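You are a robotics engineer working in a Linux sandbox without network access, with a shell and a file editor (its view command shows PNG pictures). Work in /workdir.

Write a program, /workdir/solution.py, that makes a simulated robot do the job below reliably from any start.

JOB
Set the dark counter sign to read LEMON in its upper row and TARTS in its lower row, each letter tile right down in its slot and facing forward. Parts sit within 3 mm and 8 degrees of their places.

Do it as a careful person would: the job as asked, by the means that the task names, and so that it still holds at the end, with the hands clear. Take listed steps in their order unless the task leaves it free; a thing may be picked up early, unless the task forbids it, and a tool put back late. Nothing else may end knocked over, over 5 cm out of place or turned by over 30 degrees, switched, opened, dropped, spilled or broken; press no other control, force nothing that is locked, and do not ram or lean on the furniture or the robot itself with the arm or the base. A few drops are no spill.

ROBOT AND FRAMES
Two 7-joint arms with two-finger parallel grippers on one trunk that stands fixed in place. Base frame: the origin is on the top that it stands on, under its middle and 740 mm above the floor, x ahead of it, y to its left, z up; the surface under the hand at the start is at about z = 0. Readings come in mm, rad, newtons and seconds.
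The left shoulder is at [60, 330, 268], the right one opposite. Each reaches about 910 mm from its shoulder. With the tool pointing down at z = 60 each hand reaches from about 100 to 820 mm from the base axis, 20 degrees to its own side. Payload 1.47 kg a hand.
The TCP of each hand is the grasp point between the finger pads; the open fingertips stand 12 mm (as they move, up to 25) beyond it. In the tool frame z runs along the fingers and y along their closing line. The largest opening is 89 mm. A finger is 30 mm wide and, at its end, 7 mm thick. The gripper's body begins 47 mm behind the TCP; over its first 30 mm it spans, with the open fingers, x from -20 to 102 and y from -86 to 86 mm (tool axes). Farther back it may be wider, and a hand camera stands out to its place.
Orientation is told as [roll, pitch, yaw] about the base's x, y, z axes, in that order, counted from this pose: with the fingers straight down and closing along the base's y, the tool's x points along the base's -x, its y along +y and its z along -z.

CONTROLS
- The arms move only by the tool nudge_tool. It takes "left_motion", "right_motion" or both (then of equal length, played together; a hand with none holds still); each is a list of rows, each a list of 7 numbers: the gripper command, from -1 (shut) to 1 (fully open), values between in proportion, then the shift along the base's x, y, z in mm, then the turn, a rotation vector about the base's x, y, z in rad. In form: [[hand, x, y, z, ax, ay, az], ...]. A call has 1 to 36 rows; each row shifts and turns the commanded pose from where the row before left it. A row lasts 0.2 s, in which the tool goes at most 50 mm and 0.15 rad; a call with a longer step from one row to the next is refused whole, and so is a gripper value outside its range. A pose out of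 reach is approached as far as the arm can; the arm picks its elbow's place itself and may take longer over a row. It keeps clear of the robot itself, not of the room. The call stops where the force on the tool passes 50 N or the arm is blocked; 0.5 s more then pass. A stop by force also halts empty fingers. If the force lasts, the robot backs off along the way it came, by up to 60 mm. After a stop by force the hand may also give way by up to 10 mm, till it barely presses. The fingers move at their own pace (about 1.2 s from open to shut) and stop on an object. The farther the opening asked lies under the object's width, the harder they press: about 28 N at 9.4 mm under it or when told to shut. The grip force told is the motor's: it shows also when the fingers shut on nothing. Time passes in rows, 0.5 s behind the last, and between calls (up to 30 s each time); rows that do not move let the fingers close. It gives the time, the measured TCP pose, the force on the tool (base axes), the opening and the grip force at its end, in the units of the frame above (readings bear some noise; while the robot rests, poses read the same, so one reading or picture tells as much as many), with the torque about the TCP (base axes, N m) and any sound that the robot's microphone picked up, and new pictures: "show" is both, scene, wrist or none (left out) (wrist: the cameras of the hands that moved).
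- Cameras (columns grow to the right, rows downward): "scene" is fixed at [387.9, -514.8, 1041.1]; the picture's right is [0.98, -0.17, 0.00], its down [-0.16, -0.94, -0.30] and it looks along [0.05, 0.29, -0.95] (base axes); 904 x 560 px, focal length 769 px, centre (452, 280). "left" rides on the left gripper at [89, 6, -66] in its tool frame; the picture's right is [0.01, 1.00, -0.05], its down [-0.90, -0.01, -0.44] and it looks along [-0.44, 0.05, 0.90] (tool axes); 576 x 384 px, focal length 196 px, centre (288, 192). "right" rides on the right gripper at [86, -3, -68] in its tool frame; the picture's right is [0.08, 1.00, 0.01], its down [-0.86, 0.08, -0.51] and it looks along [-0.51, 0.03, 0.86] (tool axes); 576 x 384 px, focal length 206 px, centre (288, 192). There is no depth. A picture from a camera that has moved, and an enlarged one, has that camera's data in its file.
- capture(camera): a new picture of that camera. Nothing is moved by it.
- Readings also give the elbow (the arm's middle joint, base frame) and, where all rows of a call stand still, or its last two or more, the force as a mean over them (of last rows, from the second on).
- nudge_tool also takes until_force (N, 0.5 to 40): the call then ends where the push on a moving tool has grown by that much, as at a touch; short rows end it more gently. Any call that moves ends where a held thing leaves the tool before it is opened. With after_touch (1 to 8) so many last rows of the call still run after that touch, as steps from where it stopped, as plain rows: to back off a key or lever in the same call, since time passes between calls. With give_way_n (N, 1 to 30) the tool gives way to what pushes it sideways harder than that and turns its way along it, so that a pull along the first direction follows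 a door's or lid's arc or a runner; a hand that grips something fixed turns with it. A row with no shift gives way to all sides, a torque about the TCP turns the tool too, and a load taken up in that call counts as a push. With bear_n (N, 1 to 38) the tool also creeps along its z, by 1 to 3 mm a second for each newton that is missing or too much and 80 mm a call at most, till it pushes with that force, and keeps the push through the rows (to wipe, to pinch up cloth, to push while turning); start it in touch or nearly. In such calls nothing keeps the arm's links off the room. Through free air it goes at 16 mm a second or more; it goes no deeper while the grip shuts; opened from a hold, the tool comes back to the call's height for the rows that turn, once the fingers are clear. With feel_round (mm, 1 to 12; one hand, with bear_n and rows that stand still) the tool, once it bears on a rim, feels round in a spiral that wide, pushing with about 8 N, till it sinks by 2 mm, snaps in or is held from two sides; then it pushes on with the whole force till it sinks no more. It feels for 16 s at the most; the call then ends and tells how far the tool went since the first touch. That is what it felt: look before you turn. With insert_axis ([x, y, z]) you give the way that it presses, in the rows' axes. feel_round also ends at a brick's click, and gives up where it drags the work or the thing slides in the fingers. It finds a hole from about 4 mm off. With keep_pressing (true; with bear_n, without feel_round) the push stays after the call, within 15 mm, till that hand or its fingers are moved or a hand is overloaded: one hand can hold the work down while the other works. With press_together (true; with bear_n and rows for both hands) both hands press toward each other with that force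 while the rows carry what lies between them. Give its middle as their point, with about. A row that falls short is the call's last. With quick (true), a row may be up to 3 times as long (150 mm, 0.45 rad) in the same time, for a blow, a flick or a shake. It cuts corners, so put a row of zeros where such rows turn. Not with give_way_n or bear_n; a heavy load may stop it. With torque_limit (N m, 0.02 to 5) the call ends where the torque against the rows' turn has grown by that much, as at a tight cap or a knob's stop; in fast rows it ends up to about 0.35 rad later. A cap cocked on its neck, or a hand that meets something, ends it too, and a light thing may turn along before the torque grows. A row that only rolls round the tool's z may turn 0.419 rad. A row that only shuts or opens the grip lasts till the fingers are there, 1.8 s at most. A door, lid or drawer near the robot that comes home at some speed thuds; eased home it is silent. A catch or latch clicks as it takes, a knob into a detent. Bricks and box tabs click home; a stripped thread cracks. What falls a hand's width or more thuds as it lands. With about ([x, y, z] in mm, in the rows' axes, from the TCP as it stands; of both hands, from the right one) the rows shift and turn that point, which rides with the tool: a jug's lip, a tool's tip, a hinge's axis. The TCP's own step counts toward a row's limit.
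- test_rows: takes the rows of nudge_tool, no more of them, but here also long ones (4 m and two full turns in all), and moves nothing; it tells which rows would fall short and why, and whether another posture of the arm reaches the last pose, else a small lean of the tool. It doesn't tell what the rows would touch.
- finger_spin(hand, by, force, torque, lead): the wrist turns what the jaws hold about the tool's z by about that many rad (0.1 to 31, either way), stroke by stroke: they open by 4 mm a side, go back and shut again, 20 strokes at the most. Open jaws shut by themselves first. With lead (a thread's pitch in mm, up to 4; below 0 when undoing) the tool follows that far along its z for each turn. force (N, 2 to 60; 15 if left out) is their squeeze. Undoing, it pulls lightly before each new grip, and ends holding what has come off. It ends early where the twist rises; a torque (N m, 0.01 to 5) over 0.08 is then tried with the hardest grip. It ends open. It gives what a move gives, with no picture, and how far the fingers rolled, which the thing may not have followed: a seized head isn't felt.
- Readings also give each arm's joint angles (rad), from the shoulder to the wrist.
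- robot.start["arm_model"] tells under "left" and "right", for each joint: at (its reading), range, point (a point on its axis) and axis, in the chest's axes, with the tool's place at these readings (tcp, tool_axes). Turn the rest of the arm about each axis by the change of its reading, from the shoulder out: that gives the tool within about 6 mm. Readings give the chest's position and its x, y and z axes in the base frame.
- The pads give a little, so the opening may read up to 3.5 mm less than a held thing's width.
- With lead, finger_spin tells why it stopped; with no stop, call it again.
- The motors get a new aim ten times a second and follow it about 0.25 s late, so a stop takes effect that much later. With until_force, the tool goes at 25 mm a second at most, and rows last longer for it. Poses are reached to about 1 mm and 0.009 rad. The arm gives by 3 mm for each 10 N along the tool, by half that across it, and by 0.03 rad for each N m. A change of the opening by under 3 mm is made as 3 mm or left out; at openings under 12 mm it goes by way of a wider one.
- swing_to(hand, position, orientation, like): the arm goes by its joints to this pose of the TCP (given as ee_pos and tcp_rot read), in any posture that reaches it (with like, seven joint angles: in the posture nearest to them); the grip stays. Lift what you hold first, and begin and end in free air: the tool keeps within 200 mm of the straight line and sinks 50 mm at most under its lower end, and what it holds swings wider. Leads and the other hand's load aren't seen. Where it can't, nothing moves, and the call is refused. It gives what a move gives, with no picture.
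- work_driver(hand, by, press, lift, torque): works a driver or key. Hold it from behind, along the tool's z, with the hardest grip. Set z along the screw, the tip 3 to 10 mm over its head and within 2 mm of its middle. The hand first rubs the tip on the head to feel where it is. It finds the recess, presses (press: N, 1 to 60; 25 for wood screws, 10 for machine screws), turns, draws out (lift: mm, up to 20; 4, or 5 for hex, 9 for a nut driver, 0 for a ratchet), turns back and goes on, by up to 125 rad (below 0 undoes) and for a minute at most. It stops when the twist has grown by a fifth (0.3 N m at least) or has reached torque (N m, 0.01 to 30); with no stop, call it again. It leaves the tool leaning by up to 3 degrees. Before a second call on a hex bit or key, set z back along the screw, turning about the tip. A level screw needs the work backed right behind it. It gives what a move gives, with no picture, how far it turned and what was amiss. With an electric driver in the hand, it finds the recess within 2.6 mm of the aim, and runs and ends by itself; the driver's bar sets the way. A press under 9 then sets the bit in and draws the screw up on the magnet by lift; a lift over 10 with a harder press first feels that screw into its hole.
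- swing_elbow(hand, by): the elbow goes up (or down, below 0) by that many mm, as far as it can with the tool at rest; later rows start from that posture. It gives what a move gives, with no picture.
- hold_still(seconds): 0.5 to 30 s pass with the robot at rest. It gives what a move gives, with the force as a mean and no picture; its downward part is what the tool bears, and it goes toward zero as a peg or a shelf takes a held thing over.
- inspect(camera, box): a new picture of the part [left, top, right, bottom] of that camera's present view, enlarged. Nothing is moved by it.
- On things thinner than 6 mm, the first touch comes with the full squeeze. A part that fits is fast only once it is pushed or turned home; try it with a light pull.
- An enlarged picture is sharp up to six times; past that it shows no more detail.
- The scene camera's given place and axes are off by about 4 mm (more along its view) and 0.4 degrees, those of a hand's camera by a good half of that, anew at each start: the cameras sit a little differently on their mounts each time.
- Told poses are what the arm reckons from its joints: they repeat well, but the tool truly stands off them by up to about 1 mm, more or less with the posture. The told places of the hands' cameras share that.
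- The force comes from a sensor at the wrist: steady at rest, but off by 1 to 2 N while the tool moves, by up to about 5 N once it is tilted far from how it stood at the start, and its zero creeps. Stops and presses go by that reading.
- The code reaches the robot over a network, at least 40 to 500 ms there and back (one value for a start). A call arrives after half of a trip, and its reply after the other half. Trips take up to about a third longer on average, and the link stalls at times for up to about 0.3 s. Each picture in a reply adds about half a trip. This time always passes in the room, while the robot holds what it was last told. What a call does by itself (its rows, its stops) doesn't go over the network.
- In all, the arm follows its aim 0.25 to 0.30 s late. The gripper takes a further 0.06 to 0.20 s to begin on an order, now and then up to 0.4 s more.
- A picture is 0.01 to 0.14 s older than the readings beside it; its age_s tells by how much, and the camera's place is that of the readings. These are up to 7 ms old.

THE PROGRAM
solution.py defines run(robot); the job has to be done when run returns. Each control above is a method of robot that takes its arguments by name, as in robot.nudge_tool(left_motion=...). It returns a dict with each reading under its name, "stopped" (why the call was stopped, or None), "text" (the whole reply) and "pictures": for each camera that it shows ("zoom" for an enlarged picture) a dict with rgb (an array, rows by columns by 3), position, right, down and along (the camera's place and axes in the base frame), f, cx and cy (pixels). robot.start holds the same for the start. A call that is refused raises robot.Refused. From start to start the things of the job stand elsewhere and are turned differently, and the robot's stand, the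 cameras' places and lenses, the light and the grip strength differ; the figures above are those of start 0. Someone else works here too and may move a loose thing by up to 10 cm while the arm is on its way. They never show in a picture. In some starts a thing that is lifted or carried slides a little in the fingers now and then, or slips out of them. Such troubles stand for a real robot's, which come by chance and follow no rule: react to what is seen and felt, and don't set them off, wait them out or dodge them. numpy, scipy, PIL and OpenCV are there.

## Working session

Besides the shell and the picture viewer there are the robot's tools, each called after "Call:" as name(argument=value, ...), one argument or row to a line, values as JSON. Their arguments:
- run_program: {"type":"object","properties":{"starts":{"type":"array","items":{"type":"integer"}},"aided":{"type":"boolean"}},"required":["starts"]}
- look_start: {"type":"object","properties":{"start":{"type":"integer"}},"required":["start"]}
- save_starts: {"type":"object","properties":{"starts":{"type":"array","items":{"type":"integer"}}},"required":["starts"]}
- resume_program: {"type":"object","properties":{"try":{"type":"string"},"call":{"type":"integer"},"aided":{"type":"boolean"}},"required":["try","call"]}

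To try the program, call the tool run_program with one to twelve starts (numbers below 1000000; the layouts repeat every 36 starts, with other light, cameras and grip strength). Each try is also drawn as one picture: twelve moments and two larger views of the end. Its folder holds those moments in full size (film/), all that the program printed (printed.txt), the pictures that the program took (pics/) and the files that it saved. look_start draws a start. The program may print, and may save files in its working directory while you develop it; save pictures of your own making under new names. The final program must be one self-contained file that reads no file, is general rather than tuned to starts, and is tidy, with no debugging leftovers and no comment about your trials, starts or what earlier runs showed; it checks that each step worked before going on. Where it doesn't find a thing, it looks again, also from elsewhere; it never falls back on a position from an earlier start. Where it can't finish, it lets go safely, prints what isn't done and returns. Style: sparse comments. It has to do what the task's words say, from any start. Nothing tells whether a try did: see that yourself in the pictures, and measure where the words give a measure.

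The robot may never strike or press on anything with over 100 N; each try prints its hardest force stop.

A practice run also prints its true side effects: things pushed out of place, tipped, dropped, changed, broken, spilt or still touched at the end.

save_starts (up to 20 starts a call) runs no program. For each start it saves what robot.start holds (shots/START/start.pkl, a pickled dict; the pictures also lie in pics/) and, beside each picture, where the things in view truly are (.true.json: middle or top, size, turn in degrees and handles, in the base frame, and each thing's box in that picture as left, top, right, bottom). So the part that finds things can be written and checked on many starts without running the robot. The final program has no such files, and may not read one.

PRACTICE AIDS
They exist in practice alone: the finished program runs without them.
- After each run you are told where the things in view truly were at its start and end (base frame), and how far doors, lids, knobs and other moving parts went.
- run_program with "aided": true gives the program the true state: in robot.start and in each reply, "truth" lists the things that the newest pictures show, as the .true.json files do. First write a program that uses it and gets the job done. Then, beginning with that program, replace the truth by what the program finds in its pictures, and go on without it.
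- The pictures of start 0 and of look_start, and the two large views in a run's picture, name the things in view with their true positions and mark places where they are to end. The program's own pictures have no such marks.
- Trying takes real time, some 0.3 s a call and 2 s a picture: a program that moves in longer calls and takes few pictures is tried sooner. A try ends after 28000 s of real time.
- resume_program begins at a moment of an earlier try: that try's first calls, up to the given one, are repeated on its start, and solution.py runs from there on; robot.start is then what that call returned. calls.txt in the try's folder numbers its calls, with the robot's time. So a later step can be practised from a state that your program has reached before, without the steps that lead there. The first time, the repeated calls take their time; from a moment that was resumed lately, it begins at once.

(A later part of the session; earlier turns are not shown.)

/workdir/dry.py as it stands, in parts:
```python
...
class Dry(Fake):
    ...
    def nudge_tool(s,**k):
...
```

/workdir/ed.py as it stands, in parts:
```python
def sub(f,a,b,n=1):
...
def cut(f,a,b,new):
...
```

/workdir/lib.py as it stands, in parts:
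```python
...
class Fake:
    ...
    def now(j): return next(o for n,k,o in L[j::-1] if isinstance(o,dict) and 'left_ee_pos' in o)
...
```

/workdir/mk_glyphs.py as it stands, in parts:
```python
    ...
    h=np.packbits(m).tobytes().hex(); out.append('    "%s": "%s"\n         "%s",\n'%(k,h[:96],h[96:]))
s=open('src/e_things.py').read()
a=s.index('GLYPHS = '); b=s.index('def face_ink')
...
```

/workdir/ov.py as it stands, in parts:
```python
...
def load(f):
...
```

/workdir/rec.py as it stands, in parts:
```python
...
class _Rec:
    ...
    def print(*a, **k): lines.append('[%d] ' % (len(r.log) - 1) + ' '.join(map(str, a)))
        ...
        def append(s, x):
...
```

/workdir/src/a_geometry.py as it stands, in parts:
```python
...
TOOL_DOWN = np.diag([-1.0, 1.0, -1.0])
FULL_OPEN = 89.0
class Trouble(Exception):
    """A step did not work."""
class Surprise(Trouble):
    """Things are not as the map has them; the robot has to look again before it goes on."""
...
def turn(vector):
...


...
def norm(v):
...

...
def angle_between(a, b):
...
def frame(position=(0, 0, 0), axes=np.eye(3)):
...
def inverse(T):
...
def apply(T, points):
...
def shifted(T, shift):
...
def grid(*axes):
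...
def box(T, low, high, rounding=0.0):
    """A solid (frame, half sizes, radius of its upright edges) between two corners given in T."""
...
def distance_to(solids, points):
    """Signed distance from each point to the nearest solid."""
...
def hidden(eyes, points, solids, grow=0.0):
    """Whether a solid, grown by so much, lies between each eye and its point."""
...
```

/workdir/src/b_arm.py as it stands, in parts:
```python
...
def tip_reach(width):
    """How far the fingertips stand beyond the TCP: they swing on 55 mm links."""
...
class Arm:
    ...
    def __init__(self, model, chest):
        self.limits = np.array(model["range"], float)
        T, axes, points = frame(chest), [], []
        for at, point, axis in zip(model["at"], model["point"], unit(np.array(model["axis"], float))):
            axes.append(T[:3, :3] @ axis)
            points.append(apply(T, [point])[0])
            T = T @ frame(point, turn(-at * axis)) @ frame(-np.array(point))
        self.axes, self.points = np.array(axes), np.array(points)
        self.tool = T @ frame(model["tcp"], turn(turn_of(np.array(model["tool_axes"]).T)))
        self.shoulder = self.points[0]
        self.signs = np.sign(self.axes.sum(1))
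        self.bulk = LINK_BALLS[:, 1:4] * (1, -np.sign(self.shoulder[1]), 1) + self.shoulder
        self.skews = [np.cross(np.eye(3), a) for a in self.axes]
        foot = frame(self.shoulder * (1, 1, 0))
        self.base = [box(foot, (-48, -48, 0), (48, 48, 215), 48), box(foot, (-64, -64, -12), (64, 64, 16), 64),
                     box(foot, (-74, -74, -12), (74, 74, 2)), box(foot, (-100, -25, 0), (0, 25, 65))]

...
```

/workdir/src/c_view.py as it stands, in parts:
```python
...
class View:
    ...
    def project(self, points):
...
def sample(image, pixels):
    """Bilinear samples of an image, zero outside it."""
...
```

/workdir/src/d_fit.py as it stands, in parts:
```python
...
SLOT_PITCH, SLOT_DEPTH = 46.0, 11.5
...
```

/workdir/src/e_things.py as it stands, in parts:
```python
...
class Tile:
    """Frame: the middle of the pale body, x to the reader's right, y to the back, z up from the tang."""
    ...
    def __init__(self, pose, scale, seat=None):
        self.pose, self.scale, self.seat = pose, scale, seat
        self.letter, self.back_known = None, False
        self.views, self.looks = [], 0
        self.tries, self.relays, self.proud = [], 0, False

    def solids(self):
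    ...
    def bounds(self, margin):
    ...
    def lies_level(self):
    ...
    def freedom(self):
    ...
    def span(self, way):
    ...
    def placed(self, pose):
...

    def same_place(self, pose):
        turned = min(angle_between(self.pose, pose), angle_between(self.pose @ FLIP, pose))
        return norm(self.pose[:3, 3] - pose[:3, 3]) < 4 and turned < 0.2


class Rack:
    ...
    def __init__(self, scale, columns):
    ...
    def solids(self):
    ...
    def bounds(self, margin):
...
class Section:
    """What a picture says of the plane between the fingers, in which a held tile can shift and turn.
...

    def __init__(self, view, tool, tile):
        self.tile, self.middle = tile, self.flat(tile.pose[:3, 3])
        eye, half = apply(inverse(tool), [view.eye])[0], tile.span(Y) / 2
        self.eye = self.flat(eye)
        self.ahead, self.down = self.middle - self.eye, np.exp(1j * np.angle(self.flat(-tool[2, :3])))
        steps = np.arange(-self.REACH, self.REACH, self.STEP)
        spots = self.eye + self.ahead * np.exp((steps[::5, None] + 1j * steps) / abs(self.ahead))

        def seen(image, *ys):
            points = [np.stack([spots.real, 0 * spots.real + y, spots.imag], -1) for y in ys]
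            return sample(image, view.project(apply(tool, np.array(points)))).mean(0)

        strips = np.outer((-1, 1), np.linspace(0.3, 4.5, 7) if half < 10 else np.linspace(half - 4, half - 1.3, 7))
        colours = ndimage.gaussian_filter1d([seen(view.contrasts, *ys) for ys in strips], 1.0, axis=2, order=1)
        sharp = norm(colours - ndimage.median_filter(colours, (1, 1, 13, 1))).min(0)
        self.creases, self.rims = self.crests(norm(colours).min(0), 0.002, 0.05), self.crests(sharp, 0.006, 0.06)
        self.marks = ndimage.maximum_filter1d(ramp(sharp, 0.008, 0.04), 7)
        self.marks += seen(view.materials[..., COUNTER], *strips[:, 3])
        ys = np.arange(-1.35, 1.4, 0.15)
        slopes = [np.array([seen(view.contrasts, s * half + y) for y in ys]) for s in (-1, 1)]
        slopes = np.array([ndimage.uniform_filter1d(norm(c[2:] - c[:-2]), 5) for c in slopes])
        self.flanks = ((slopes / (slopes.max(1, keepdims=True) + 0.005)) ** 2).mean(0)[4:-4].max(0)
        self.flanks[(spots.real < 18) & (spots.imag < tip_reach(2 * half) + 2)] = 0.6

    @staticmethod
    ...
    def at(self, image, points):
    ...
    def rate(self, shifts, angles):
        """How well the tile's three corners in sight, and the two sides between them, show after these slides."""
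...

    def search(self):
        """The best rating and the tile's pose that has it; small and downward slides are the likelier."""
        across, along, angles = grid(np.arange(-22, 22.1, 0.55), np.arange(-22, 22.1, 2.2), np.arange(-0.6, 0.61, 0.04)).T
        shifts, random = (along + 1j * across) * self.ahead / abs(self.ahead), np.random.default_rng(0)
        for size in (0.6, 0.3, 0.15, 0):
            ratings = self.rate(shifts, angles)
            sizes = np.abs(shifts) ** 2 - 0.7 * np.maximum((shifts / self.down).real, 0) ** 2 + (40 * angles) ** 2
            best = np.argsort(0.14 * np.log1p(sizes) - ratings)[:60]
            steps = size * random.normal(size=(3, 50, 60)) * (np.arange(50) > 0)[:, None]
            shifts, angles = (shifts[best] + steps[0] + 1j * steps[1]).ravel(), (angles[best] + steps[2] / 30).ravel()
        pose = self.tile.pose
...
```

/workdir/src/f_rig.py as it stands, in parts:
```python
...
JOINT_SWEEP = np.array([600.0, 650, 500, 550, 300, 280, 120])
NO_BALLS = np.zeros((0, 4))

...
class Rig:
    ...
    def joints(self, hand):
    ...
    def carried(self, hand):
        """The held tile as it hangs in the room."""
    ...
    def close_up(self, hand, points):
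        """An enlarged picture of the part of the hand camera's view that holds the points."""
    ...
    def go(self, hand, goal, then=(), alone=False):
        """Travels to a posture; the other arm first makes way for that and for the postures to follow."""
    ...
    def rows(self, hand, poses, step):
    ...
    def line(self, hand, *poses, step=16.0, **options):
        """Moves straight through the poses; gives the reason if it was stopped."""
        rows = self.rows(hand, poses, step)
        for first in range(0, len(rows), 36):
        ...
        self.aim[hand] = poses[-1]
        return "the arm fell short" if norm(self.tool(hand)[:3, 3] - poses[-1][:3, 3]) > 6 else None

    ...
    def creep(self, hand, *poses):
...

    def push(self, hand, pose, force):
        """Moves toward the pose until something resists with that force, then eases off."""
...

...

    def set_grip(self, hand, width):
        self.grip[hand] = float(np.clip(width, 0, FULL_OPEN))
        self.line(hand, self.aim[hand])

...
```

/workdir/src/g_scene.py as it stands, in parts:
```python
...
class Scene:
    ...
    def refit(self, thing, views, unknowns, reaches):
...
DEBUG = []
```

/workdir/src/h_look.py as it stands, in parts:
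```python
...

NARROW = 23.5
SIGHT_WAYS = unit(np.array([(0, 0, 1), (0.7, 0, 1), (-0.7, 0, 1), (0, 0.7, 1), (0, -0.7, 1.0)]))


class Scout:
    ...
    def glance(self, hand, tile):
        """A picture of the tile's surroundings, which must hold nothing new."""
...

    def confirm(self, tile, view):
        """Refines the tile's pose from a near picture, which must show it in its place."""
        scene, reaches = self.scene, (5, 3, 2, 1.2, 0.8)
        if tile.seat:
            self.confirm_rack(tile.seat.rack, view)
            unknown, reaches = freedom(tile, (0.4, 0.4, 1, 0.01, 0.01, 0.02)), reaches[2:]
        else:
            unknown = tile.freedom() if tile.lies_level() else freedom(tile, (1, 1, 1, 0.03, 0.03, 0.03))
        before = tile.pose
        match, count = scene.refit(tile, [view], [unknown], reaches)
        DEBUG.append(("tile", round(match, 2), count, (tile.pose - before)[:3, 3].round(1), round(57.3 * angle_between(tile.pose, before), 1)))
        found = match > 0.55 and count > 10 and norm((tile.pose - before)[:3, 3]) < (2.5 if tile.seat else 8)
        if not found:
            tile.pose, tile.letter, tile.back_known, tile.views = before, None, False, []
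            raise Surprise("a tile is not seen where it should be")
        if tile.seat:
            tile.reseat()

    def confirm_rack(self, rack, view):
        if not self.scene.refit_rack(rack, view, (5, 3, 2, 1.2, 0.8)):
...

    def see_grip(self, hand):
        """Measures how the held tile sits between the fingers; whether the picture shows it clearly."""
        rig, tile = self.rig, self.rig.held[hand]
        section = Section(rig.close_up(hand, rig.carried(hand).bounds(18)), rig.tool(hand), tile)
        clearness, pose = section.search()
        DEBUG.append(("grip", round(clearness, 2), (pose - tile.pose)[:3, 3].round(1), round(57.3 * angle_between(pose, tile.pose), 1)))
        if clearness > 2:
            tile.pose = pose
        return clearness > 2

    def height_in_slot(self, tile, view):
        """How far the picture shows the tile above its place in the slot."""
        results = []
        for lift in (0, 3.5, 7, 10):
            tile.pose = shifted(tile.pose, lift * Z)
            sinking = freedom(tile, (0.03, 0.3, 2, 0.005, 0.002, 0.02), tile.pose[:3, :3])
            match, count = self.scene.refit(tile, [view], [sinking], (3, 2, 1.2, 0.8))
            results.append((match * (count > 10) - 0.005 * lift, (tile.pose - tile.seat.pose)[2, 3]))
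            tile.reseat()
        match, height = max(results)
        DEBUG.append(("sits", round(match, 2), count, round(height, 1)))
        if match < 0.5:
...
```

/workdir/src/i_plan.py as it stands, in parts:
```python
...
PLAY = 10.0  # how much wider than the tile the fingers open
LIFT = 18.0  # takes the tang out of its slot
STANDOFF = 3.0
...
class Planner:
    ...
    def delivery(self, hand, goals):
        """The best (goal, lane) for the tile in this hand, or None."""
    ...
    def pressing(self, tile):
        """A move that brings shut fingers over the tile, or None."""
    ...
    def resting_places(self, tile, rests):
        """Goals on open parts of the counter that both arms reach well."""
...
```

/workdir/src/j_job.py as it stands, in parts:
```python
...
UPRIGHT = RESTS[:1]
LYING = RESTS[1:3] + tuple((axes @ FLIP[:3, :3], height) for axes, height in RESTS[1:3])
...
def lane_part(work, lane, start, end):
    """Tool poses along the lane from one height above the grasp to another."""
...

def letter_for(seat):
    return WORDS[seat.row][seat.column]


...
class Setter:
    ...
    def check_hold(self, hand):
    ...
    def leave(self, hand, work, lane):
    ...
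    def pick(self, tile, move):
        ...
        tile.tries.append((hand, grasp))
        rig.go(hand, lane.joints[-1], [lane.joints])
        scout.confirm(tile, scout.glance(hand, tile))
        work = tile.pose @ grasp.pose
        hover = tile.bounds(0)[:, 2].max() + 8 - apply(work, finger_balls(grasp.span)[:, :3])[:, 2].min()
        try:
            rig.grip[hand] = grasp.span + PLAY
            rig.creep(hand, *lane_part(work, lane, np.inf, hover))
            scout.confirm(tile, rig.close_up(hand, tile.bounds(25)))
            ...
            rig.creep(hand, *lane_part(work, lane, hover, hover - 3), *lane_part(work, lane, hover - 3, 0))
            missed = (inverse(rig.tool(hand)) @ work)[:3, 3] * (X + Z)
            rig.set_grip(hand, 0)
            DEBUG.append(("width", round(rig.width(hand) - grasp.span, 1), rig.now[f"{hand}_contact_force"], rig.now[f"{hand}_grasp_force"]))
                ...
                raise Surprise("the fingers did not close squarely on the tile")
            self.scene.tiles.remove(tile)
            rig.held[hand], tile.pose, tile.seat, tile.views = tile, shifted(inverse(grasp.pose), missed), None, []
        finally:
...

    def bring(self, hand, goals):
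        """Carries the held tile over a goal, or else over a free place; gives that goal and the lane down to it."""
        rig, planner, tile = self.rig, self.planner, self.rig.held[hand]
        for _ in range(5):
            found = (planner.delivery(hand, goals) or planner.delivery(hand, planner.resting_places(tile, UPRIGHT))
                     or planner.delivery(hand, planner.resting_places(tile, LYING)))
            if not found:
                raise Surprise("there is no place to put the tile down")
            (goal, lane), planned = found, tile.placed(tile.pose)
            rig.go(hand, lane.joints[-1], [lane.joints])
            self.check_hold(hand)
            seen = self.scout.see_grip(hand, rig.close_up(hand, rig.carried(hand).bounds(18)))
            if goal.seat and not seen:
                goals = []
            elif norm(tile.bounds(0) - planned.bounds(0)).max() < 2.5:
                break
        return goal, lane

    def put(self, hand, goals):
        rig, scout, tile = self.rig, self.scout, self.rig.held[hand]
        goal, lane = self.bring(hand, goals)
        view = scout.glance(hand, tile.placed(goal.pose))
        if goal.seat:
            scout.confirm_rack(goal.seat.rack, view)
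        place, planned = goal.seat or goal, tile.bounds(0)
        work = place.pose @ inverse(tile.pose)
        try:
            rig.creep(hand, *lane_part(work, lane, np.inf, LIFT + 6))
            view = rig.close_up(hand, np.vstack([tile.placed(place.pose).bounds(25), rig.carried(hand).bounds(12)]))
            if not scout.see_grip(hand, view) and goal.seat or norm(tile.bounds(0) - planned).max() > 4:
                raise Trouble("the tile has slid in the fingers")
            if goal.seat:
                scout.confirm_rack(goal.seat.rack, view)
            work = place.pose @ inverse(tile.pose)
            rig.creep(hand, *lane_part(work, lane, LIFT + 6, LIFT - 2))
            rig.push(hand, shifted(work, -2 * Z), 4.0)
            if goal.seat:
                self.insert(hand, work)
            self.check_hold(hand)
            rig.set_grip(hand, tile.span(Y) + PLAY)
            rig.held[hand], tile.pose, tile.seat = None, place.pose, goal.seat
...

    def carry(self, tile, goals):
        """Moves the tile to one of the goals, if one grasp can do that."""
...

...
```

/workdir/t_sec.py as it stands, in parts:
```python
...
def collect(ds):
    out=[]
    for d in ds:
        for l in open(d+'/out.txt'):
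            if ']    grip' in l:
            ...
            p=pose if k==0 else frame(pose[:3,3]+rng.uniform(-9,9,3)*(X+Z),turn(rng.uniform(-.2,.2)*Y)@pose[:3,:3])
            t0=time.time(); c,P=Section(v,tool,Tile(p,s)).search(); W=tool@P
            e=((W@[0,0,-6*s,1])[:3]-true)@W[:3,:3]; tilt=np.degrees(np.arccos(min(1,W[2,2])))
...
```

View /workdir/view/a.png

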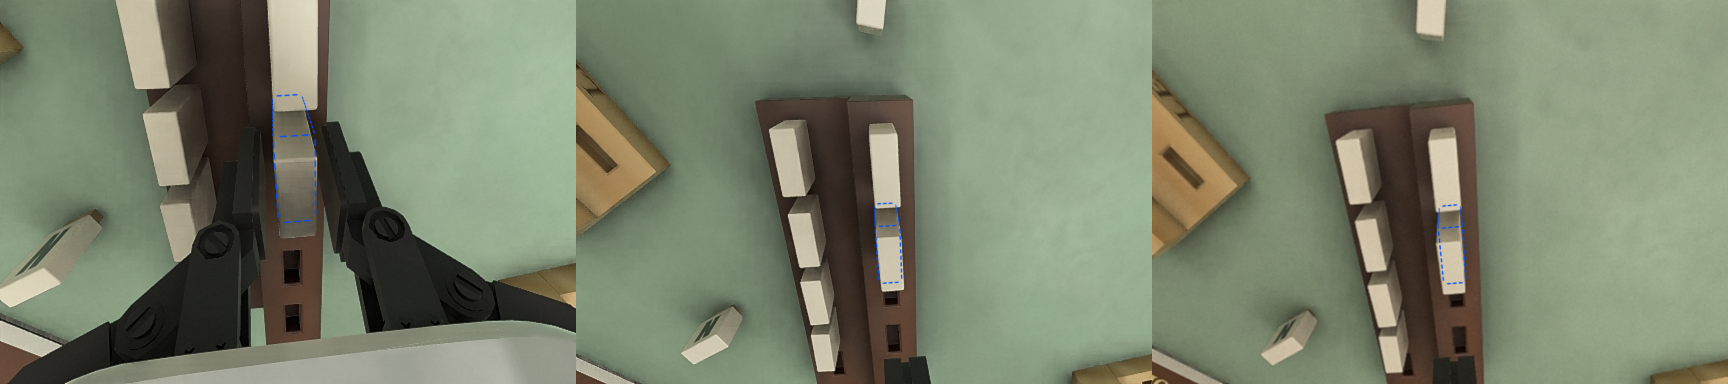

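```bash
cd /workdir && python3 - <<'E'
from ed import *
sub('b_arm.py','box(foot, (-74, -74, -12), (74, 74, 2))','box(foot, (-94, -78, -12), (76, 78, 2))')
# Section: occlusion and the seated check
sub('e_things.py','def __init__(self, view, tool, tile):','def __init__(self, view, tool, tile, solids):')
sub('e_things.py','''        def seen(image, *ys):
            points = [np.stack([spots.real, 0 * spots.real + y, spots.imag], -1) for y in ys]
            return sample(image, view.project(apply(tool, np.array(points)))).mean(0)
''','''        points = apply(tool, np.stack([spots.real, 0 * spots.real, spots.imag], -1))

        def seen(image, *ys):
            return sample(image, view.project(np.array([points + y * tool[:3, 1] for y in ys]))).mean(0)
''')
sub('e_things.py','''abs(self.ahead))

        points =''','''abs(self.ahead))
        points =''')
sub('e_things.py','''        self.flanks[(spots.real < 18) & (spots.imag < tip_reach(2 * half) + 2)] = 0.6
''','''        covered = hidden(view.eye, points, [s for s in solids if distance_to([s], tool[:3, 3]) < 100], 1.0)
        self.flanks[covered | (spots.real < 18) & (spots.imag < tip_reach(2 * half) + 2)] = 0.6
        self.rims[covered], self.creases[covered], self.marks[covered] = 0.8, 0.5, 0
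''')
cut('e_things.py','    def search(self)',None,'''    def find_held(self):
        """The best rating and the tile's pose that has it; small and downward slides are the likelier."""
        across, along, angles = grid(np.arange(-22, 22.1, 0.55), np.arange(-22, 22.1, 2.2), np.arange(-0.6, 0.61, 0.04)).T
        shifts, random = (along + 1j * across) * self.ahead / abs(self.ahead), np.random.default_rng(0)
        for size in (0.6, 0.3, 0.15, 0):
            ratings = self.rate(shifts, angles)
            sizes = np.abs(shifts) ** 2 - 0.7 * np.maximum((shifts / self.down).real, 0) ** 2 + (40 * angles) ** 2
            best = np.argsort(0.14 * np.log1p(sizes) - ratings)[:60]
            steps = size * random.normal(size=(3, 50, 60)) * (np.arange(50) > 0)[:, None]
            shifts, angles = (shifts[best] + steps[0] + 1j * steps[1]).ravel(), (angles[best] + steps[2] / 30).ravel()
        pose = self.tile.pose
        return ratings[best[0]], frame(pose[:3, 3] + shifts[0].real * X + shifts[0].imag * Z, turn(-angles[0] * Y) @ pose[:3, :3])

    def find_seated(self):
        """The best rating of a tile whose tang is in a slot, with its height and its lean there."""
        aside, heights, angles = grid((-0.4, 0, 0.4), np.arange(-1.5, 13, 0.25), np.arange(-0.2, 0.201, 0.01)).T
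        ratings = self.rate(-self.down * (heights + 1j * (aside + 24 * angles)), angles)
        best = np.argmax(ratings - 0.05 * np.log1p(heights ** 2 + (30 * angles) ** 2))
        return ratings[best], heights[best], angles[best]
''')
cut('h_look.py','    def see_grip(self',None,'''    def see_grip(self, hand):
        """Measures how the held tile sits between the fingers; whether the picture shows it clearly."""
        rig, tile = self.rig, self.rig.held[hand]
        view = rig.close_up(hand, rig.carried(hand).bounds(18))
        rating, pose = Section(view, rig.tool(hand), tile, self.scene.solids()).find_held()
        DEBUG.append(("grip", round(rating, 2), (pose - tile.pose)[:3, 3].round(1), round(57.3 * angle_between(pose, tile.pose), 1)))
        if rating > CLEARLY and tile.offset(pose) > 1.2:
            tile.pose = pose
        return rating > CLEARLY

    def sits_home(self, hand, tile):
        """Whether the tile between the open fingers stands upright and right down in its slot."""
        view, tool = self.rig.close_up(hand, tile.bounds(30)), self.rig.tool(hand)
        self.confirm_rack(tile.seat.rack, view)
        tool = tool @ frame(Y * (inverse(tool) @ tile.pose)[:3, 3])
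        rating, height, lean = Section(view, tool, tile.placed(inverse(tool) @ tile.pose), self.scene.solids(tile)).find_seated()
        DEBUG.append(("sits", round(rating, 2), round(height, 1), round(57.3 * lean, 1)))
        if rating < CLEARLY - 0.5:
            raise Surprise("the tile is not seen in its slot")
        return height < 1.4 and abs(lean) < 0.045
''')
sub('h_look.py','NARROW = 23.5\n','NARROW = 23.5\nCLEARLY = 3.0  # of a section\'s full rating of 4.7\n')
sub('e_things.py','''    def same_place(self''','''    def offset(self, pose):
        """How far a corner would move at most if the tile went to that pose."""
        return norm(self.placed(pose).bounds(0) - self.bounds(0)).max()

    def same_place(self''')
cut('h_look.py','    def confirm(self','    def confirm_rack','''    def confirm(self, tile, view):
        """Refines the tile's pose from a near picture, which must show it in its place unless that is hidden."""
        scene, reaches = self.scene, (5, 3, 2, 1.2, 0.8)
        if tile.seat:
            self.confirm_rack(tile.seat.rack, view)
            unknown, reaches = freedom(tile, (0.4, 0.4, 0, 0.01, 0.01, 0.02)), reaches[2:]
        else:
            unknown = tile.freedom() if tile.lies_level() else freedom(tile, (1, 1, 1, 0.03, 0.03, 0.03))
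        before = tile.pose
        match, count = scene.refit(tile, [view], [unknown], reaches)
        DEBUG.append(("tile", round(match, 2), count, (tile.pose - before)[:3, 3].round(1), round(57.3 * angle_between(tile.pose, before), 1)))
        if count > 12 and (match < 0.55 or norm((tile.pose - before)[:3, 3]) > (3 if tile.seat else 8)):
            tile.pose, tile.letter, tile.back_known, tile.views = before, None, False, []
            raise Surprise("a tile is not seen where it should be")
        if tile.seat or count <= 12:
            tile.pose = before

''')
# rig
cut('f_rig.py','    def push(self','    def set_grip','''    def load(self, hand):
        return float(self.now[f"{hand}_contact_force"][2])

    def feel_down(self, hand, force):
        """Feels round for the hole under the held thing; whether it was felt to enter."""
        free = self.load(hand)
        self.now = self.robot.nudge_tool(**{f"{hand}_motion": self.rows(hand, [self.aim[hand]] * 3, 1)},
                                         bear_n=force, feel_round=3.5, insert_axis=[0, 0, -1])
        self.aim[hand] = shifted(self.tool(hand), (free - self.load(hand)) / STIFFNESS * Z)
        return "sank" in (self.now["stopped"] or "")

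    def bear(self, hand, place, force):
        """Presses down in small steps, steering for the place, until the tool is there or meets that force."""
        for _ in range(14):
            way = place - self.tool(hand)[:3, 3]
            last = way[2] > 0 or self.load(hand) > force
            shift = np.r_[np.clip(0.8 * way[:2], -2, 2), 0 if last else -2.4]
            self.line(hand, shifted(self.aim[hand], shift), step=1.3)
            DEBUG.append(("bear", (self.tool(hand)[:3, 3] - place).round(1), self.now[f"{hand}_contact_force"]))
            if last or self.now["stopped"]:
                break

    def is_caught(self, hand, free):
        """Lifts a little; whether more than the tile's weight hangs on the hand."""
        height = self.tool(hand)[2, 3]
        for _ in range(5):
            self.line(hand, shifted(self.aim[hand], 4 * Z), step=2.1)
            if self.load(hand) < free - 2.8:
                return True
            if self.tool(hand)[2, 3] > height + 3:
                break
        return False

    def back_off(self, hand, pose):
        """Goes to a pose just out of touch, where the arm is at its aim again."""
        self.line(hand, pose, step=4.0)
        self.aim[hand] = self.tool(hand)

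''')
sub('f_rig.py','NO_BALLS = ','STIFFNESS = 2.0  # N per mm by which the arm gives\nNO_BALLS = ')
sub('f_rig.py','poses[-1][:3, 3]) > 6 else','poses[-1][:3, 3]) > 8 else')
# job
sub('j_job.py','''        rig.go(hand, lane.joints[-1], [lane.joints])
        scout.confirm(tile, scout.glance(hand, tile))''','''        rig.go(hand, lane.joints[-1], [lane.joints])
        rig.set_grip(hand, grasp.span + PLAY)
        scout.confirm(tile, scout.glance(hand, tile))''')
sub('j_job.py','''            rig.grip[hand] = grasp.span + PLAY
''','')
sub('f_rig.py','''        self.grip[hand] = float(np.clip(width, 0, FULL_OPEN))
        self.line(hand, self.aim[hand])''','''        if abs(width - self.grip[hand]) > 1:
            self.grip[hand] = float(width)
            self.line(hand, self.aim[hand])''')
sub('j_job.py','''            missed = (inverse(rig.tool(hand)) @ work)[:3, 3] * (X + Z)
''','''            missed, free = (inverse(rig.tool(hand)) @ work)[:3, 3] * (X + Z), rig.load(hand)
''')
sub('j_job.py','''            self.scene.tiles.remove(tile)
''','''            if tile.seat and rig.is_caught(hand, free):
                rig.line(hand, work)
                rig.set_grip(hand, grasp.span + PLAY)
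                raise Trouble("the tile does not come out of its block")
            self.scene.tiles.remove(tile)
''')
cut('j_job.py','    def bring(self','    def carry(self','''    def bring(self, hand, goals):
        """Carries the held tile over a goal, or else over a free place; gives that goal and the lane down to it."""
        rig, planner, tile = self.rig, self.planner, self.rig.held[hand]
        for _ in range(5):
            choices = (goals, *(planner.resting_places(tile, rests) for rests in (UPRIGHT, LYING, as_held(tile))))
            found = next(filter(None, (planner.delivery(hand, choice) for choice in choices)), None)
            if not found:
                raise Surprise("there is no place to put the tile down")
            (goal, lane), planned = found, tile.pose
            rig.go(hand, lane.joints[-1], [lane.joints])
            self.check_hold(hand)
            if not self.scout.see_grip(hand) and goal.seat:
                goals = []
            elif tile.offset(planned) < 3:
                break
        return goal, lane

    def put(self, hand, goals):
        rig, scout, tile = self.rig, self.scout, self.rig.held[hand]
        goal, lane = self.bring(hand, goals if tile.misses < 2 else [])
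        view = scout.glance(hand, tile.placed(goal.pose))
        if goal.seat:
            scout.confirm_rack(goal.seat.rack, view)
        place, planned = goal.seat or goal, tile.pose
        work = place.pose @ inverse(tile.pose)
        try:
            rig.creep(hand, *lane_part(work, lane, np.inf, LIFT + 8))
            self.check_hold(hand)
            scout.see_grip(hand)
            if tile.offset(planned) > 4 + 10 * tile.misses:
                tile.misses += 0.5
                raise Trouble("the tile has slid in the fingers")
            if goal.seat:
                scout.confirm_rack(goal.seat.rack, rig.close_up(hand, tile.placed(place.pose).bounds(35)))
            work = place.pose @ inverse(tile.pose)
            rig.creep(hand, *lane_part(work, lane, LIFT + 8, LIFT - 2))
            free = rig.load(hand)
            rig.line(hand, shifted(work, -2 * Z), step=1.5, until_force=4.0)
            if goal.seat:
                self.insert(hand, work, free)
            self.check_hold(hand)
            rig.set_grip(hand, tile.span(Y) + PLAY)
            rig.back_off(hand, shifted(rig.aim[hand], 10 * Z))
            rig.held[hand], tile.pose, tile.seat = None, place.pose, goal.seat
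            tile.tries, tile.looks, tile.misses, tile.proud = [], 0, 0, bool(goal.seat)
            self.scene.tiles.append(tile)
            tile.proud = tile.proud and not scout.sits_home(hand, tile)
        finally:
            self.leave(hand, work, lane)
        if not goal.seat:
            scout.confirm(tile, rig.close_up(hand, tile.bounds(40)))

    def insert(self, hand, work, free):
        """Pushes the held tile, which touches the mouth of its tight slot, home."""
        rig, touch = self.rig, self.rig.tool(hand)
        DEBUG.append(("touch", (rig.tool(hand) - work)[:3, 3].round(1), rig.now[f"{hand}_contact_force"], rig.now["time_s"]))
        rig.held[hand].misses += 1
        if (touch - work)[2, 3] > SLOT_DEPTH + 3.5:
            raise Trouble("the tile touches too early")
        found = rig.feel_down(hand, 10.0)
        DEBUG.append(("feel", (rig.tool(hand) - work)[:3, 3].round(1), rig.now["time_s"], (rig.now["stopped"] or "")[30:90]))
        self.check_hold(hand)
        if not (found or (touch - rig.tool(hand))[2, 3] > 3 or rig.is_caught(hand, free)):
            rig.back_off(hand, shifted(touch, 8 * Z))
            raise Trouble("the tile does not find its slot")
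        entered = rig.tool(hand)
        rig.bear(hand, np.r_[entered[:2, 3], work[2, 3] - 2], free + 17)
        rig.line(hand, shifted(entered, (rig.tool(hand) - entered)[2, 3] * Z))

    def press(self, tile):
        """Rocks and presses a tile home with the fingertips, which also measures its height."""
        rig, scout = self.rig, self.scout
        move = self.planner.pressing(tile)
        if not move:
            raise Surprise("a tile cannot be reached to press it down")
        hand, grasp, lane, *_ = move
        tile.tries.append((hand, grasp))
        rig.go(hand, lane.joints[-1], [lane.joints])
        scout.confirm_rack(tile.seat.rack, scout.glance(hand, tile))
        rig.set_grip(hand, 0)
        work = tile.pose @ grasp.pose
        top = work[:3, 3] - STANDOFF * Z
        try:
            rig.creep(hand, *lane_part(work, lane, np.inf, LIFT - 4))
            free = rig.load(hand)
            rig.line(hand, shifted(work, -(STANDOFF + 4) * Z), step=1.5, until_force=4.0)
            for aside in (0, 3, -3, 0):
                rig.bear(hand, top + aside * tile.pose[:3, 0] - 4 * Z, free + (25 if len(tile.tries) < 2 else 34))
                height = rig.tool(hand)[2, 3] - top[2]
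                DEBUG.append(("press", round(height, 1)))
                if height < 1.3:
                    break
            rig.back_off(hand, shifted(work, (height + 6) * Z))
        finally:
            self.leave(hand, work, lane)
        rig.set_grip(hand, NARROW)
        if abs(height) > 2.5:
            raise Surprise("a tile does not stand at its height in the sign")
        tile.proud = False

''')
sub('j_job.py','''def letter_for(seat)''','''def as_held(tile):
    """The held tile's turn and height when the hand points down and all but touches the counter."""
    depth = max(tile.bounds(0)[:, 2].max(), tip_reach(tile.span(Y)) + 3)
    return [(TOOL_DOWN @ tile.pose[:3, :3], (depth - tile.pose[2, 3]) / tile.scale)]


def letter_for(seat)''')
sub('e_things.py','self.tries, self.relays, self.proud = [], 0, False','self.tries, self.relays, self.misses, self.proud = [], 0, 0, False')
sub('/workdir/t_sec.py','Section(v,tool,Tile(p,s)).search()','Section(v,tool,Tile(p,s),[]).find_held()')
E
cat > t_sec2.py <<'E'
from lib import *
import sys
# hover pictures (prior = truth-ish) and seated pictures
for d in sys.argv[1:]:
    prev=None; out=[]; out2=[]
    for l in open(d+'/out.txt'):
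        i=int(l[1:l.index(']')]) if l[0]=='[' else 0
        if ']    grip' in l:
            st,sc,rig,v=at(d,i); h=v.camera.name
            if not rig.held[h]: continue
            t=rig.carried(h)
            if t.pose[2,3]>125: continue
            tr=min([x for x in v.truth if 'tile' in x['name']],key=lambda x:norm(x['centre']-t.pose[:3,3]))
            c,P=Section(v,rig.tool(h),rig.held[h],sc.solids()).find_held(); W=rig.tool(h)@P
            e=((W@[0,0,-6*sc.scale,1])[:3]-tr['centre'])@W[:3,:3]
            out.append('%d: %.1f (%.1f %.1f %.0f)'%(i,c,e[0],e[2],np.degrees(np.arccos(min(1,W[2,2])))-tr['tilt']))
        if ']    sits' in l:
            st,sc,rig,v=at(d,i); h=v.camera.name; t=sc.tiles[-1]; t.proud=True; rig.close_up=lambda *a:v
            try: st.scout.sits_home(h,t)
            except Trouble as e: print(e)
            tr=min([x for x in v.truth if 'tile' in x['name']],key=lambda x:norm(x['centre']-t.pose[:3,3]))
            out2.append('%d: %.1f %.1f %.1f (true %.1f %d)'%(i,*DEBUG[-1][1:],tr['centre'][2]+6*sc.scale-t.pose[2,3],tr['tilt']))
    print(' | '.join(out)); print(' | '.join(out2))
E
python3 t_sec2.py runs/020_start0 runs/020_start1 runs/020_start29
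```

```text
114: 3.6 (-0.4 0.2 0) | 148: 3.7 (-0.5 1.1 1) | 199: 3.8 (-0.1 0.4 1) | 246: 3.8 (-1.1 0.9 1) | 277: 3.8 (-0.9 0.2 1) | 313: 3.9 (-0.4 0.8 1) | 390: 3.9 (0.8 0.6 1)
121: 3.6 1.2 0.0 (true 0.6 1) | 154: 3.6 1.5 1.1 (true 0.4 1) | 206: 3.6 0.2 1.1 (true -0.4 0)
98: 3.8 (0.1 0.2 0) | 119: 3.7 (0.1 -0.4 0) | 142: 3.6 (-0.1 -0.9 0) | 166: 3.5 (-2.4 1.6 1) | 174: 3.6 (-2.7 2.5 2) | 182: 3.8 (-3.1 2.9 2) | 209: 3.8 (-3.4 3.0 2) | 217: 3.8 (-3.1 2.4 3) | 225: 3.8 (-3.9 2.5 2) | 259: 3.8 (-2.6 1.6 2) | 267: 3.5 (-4.1 1.9 2) | 275: 3.7 (-3.2 1.8 2) | 313: 3.4 (-2.8 1.5 2) | 324: 3.9 (1.0 0.3 0)
105: 3.2 0.8 0.6 (true 0.2 1) | 126: 3.4 0.5 -0.6 (true -0.1 0) | 149: 3.5 0.2 -1.1 (true -0.3 0)
153: 3.5 (0.3 -0.1 1) | 174: 3.8 (-0.0 0.6 1) | 240: 3.8 (-1.0 1.1 1) | 309: 3.3 (0.2 0.6 -1) | 329: 3.9 (-0.4 0.1 0) | 353: 3.8 (0.5 0.1 0) | 471: 3.9 (-0.4 -0.8 -0) | 494: 3.9 (-1.1 0.6 0) | 514: 4.0 (-2.5 1.4 3) | 556: 4.0 (-2.1 1.7 3) | 564: 3.9 (-3.6 1.7 1) | 572: 3.9 (-2.3 1.5 3) | 624: 3.9 (-2.8 1.8 3) | 666: 3.9 (-2.3 2.0 1) | 729: 4.0 (0.1 -0.2 0) | 758: 3.9 (0.4 -0.2 0) | 876: 3.8 (0.1 0.4 1) | 898: 3.6 (-2.2 2.1 2) | 945: 3.7 (2.3 -0.8 -1) | 1119: 3.8 (-0.8 0.3 1)
160: 3.6 1.2 2.9 (true 0.9 2) | 181: 3.4 0.5 0.0 (true 0.3 0) | 360: 3.9 1.5 -1.1 (true 1.0 2) | 673: 3.5 0.0 0.6 (true -1.3 0) | 736: 3.3 1.5 5.2 (true 2.6 3) | 765: 3.8 4.2 -5.2 (true 2.5 5)
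```

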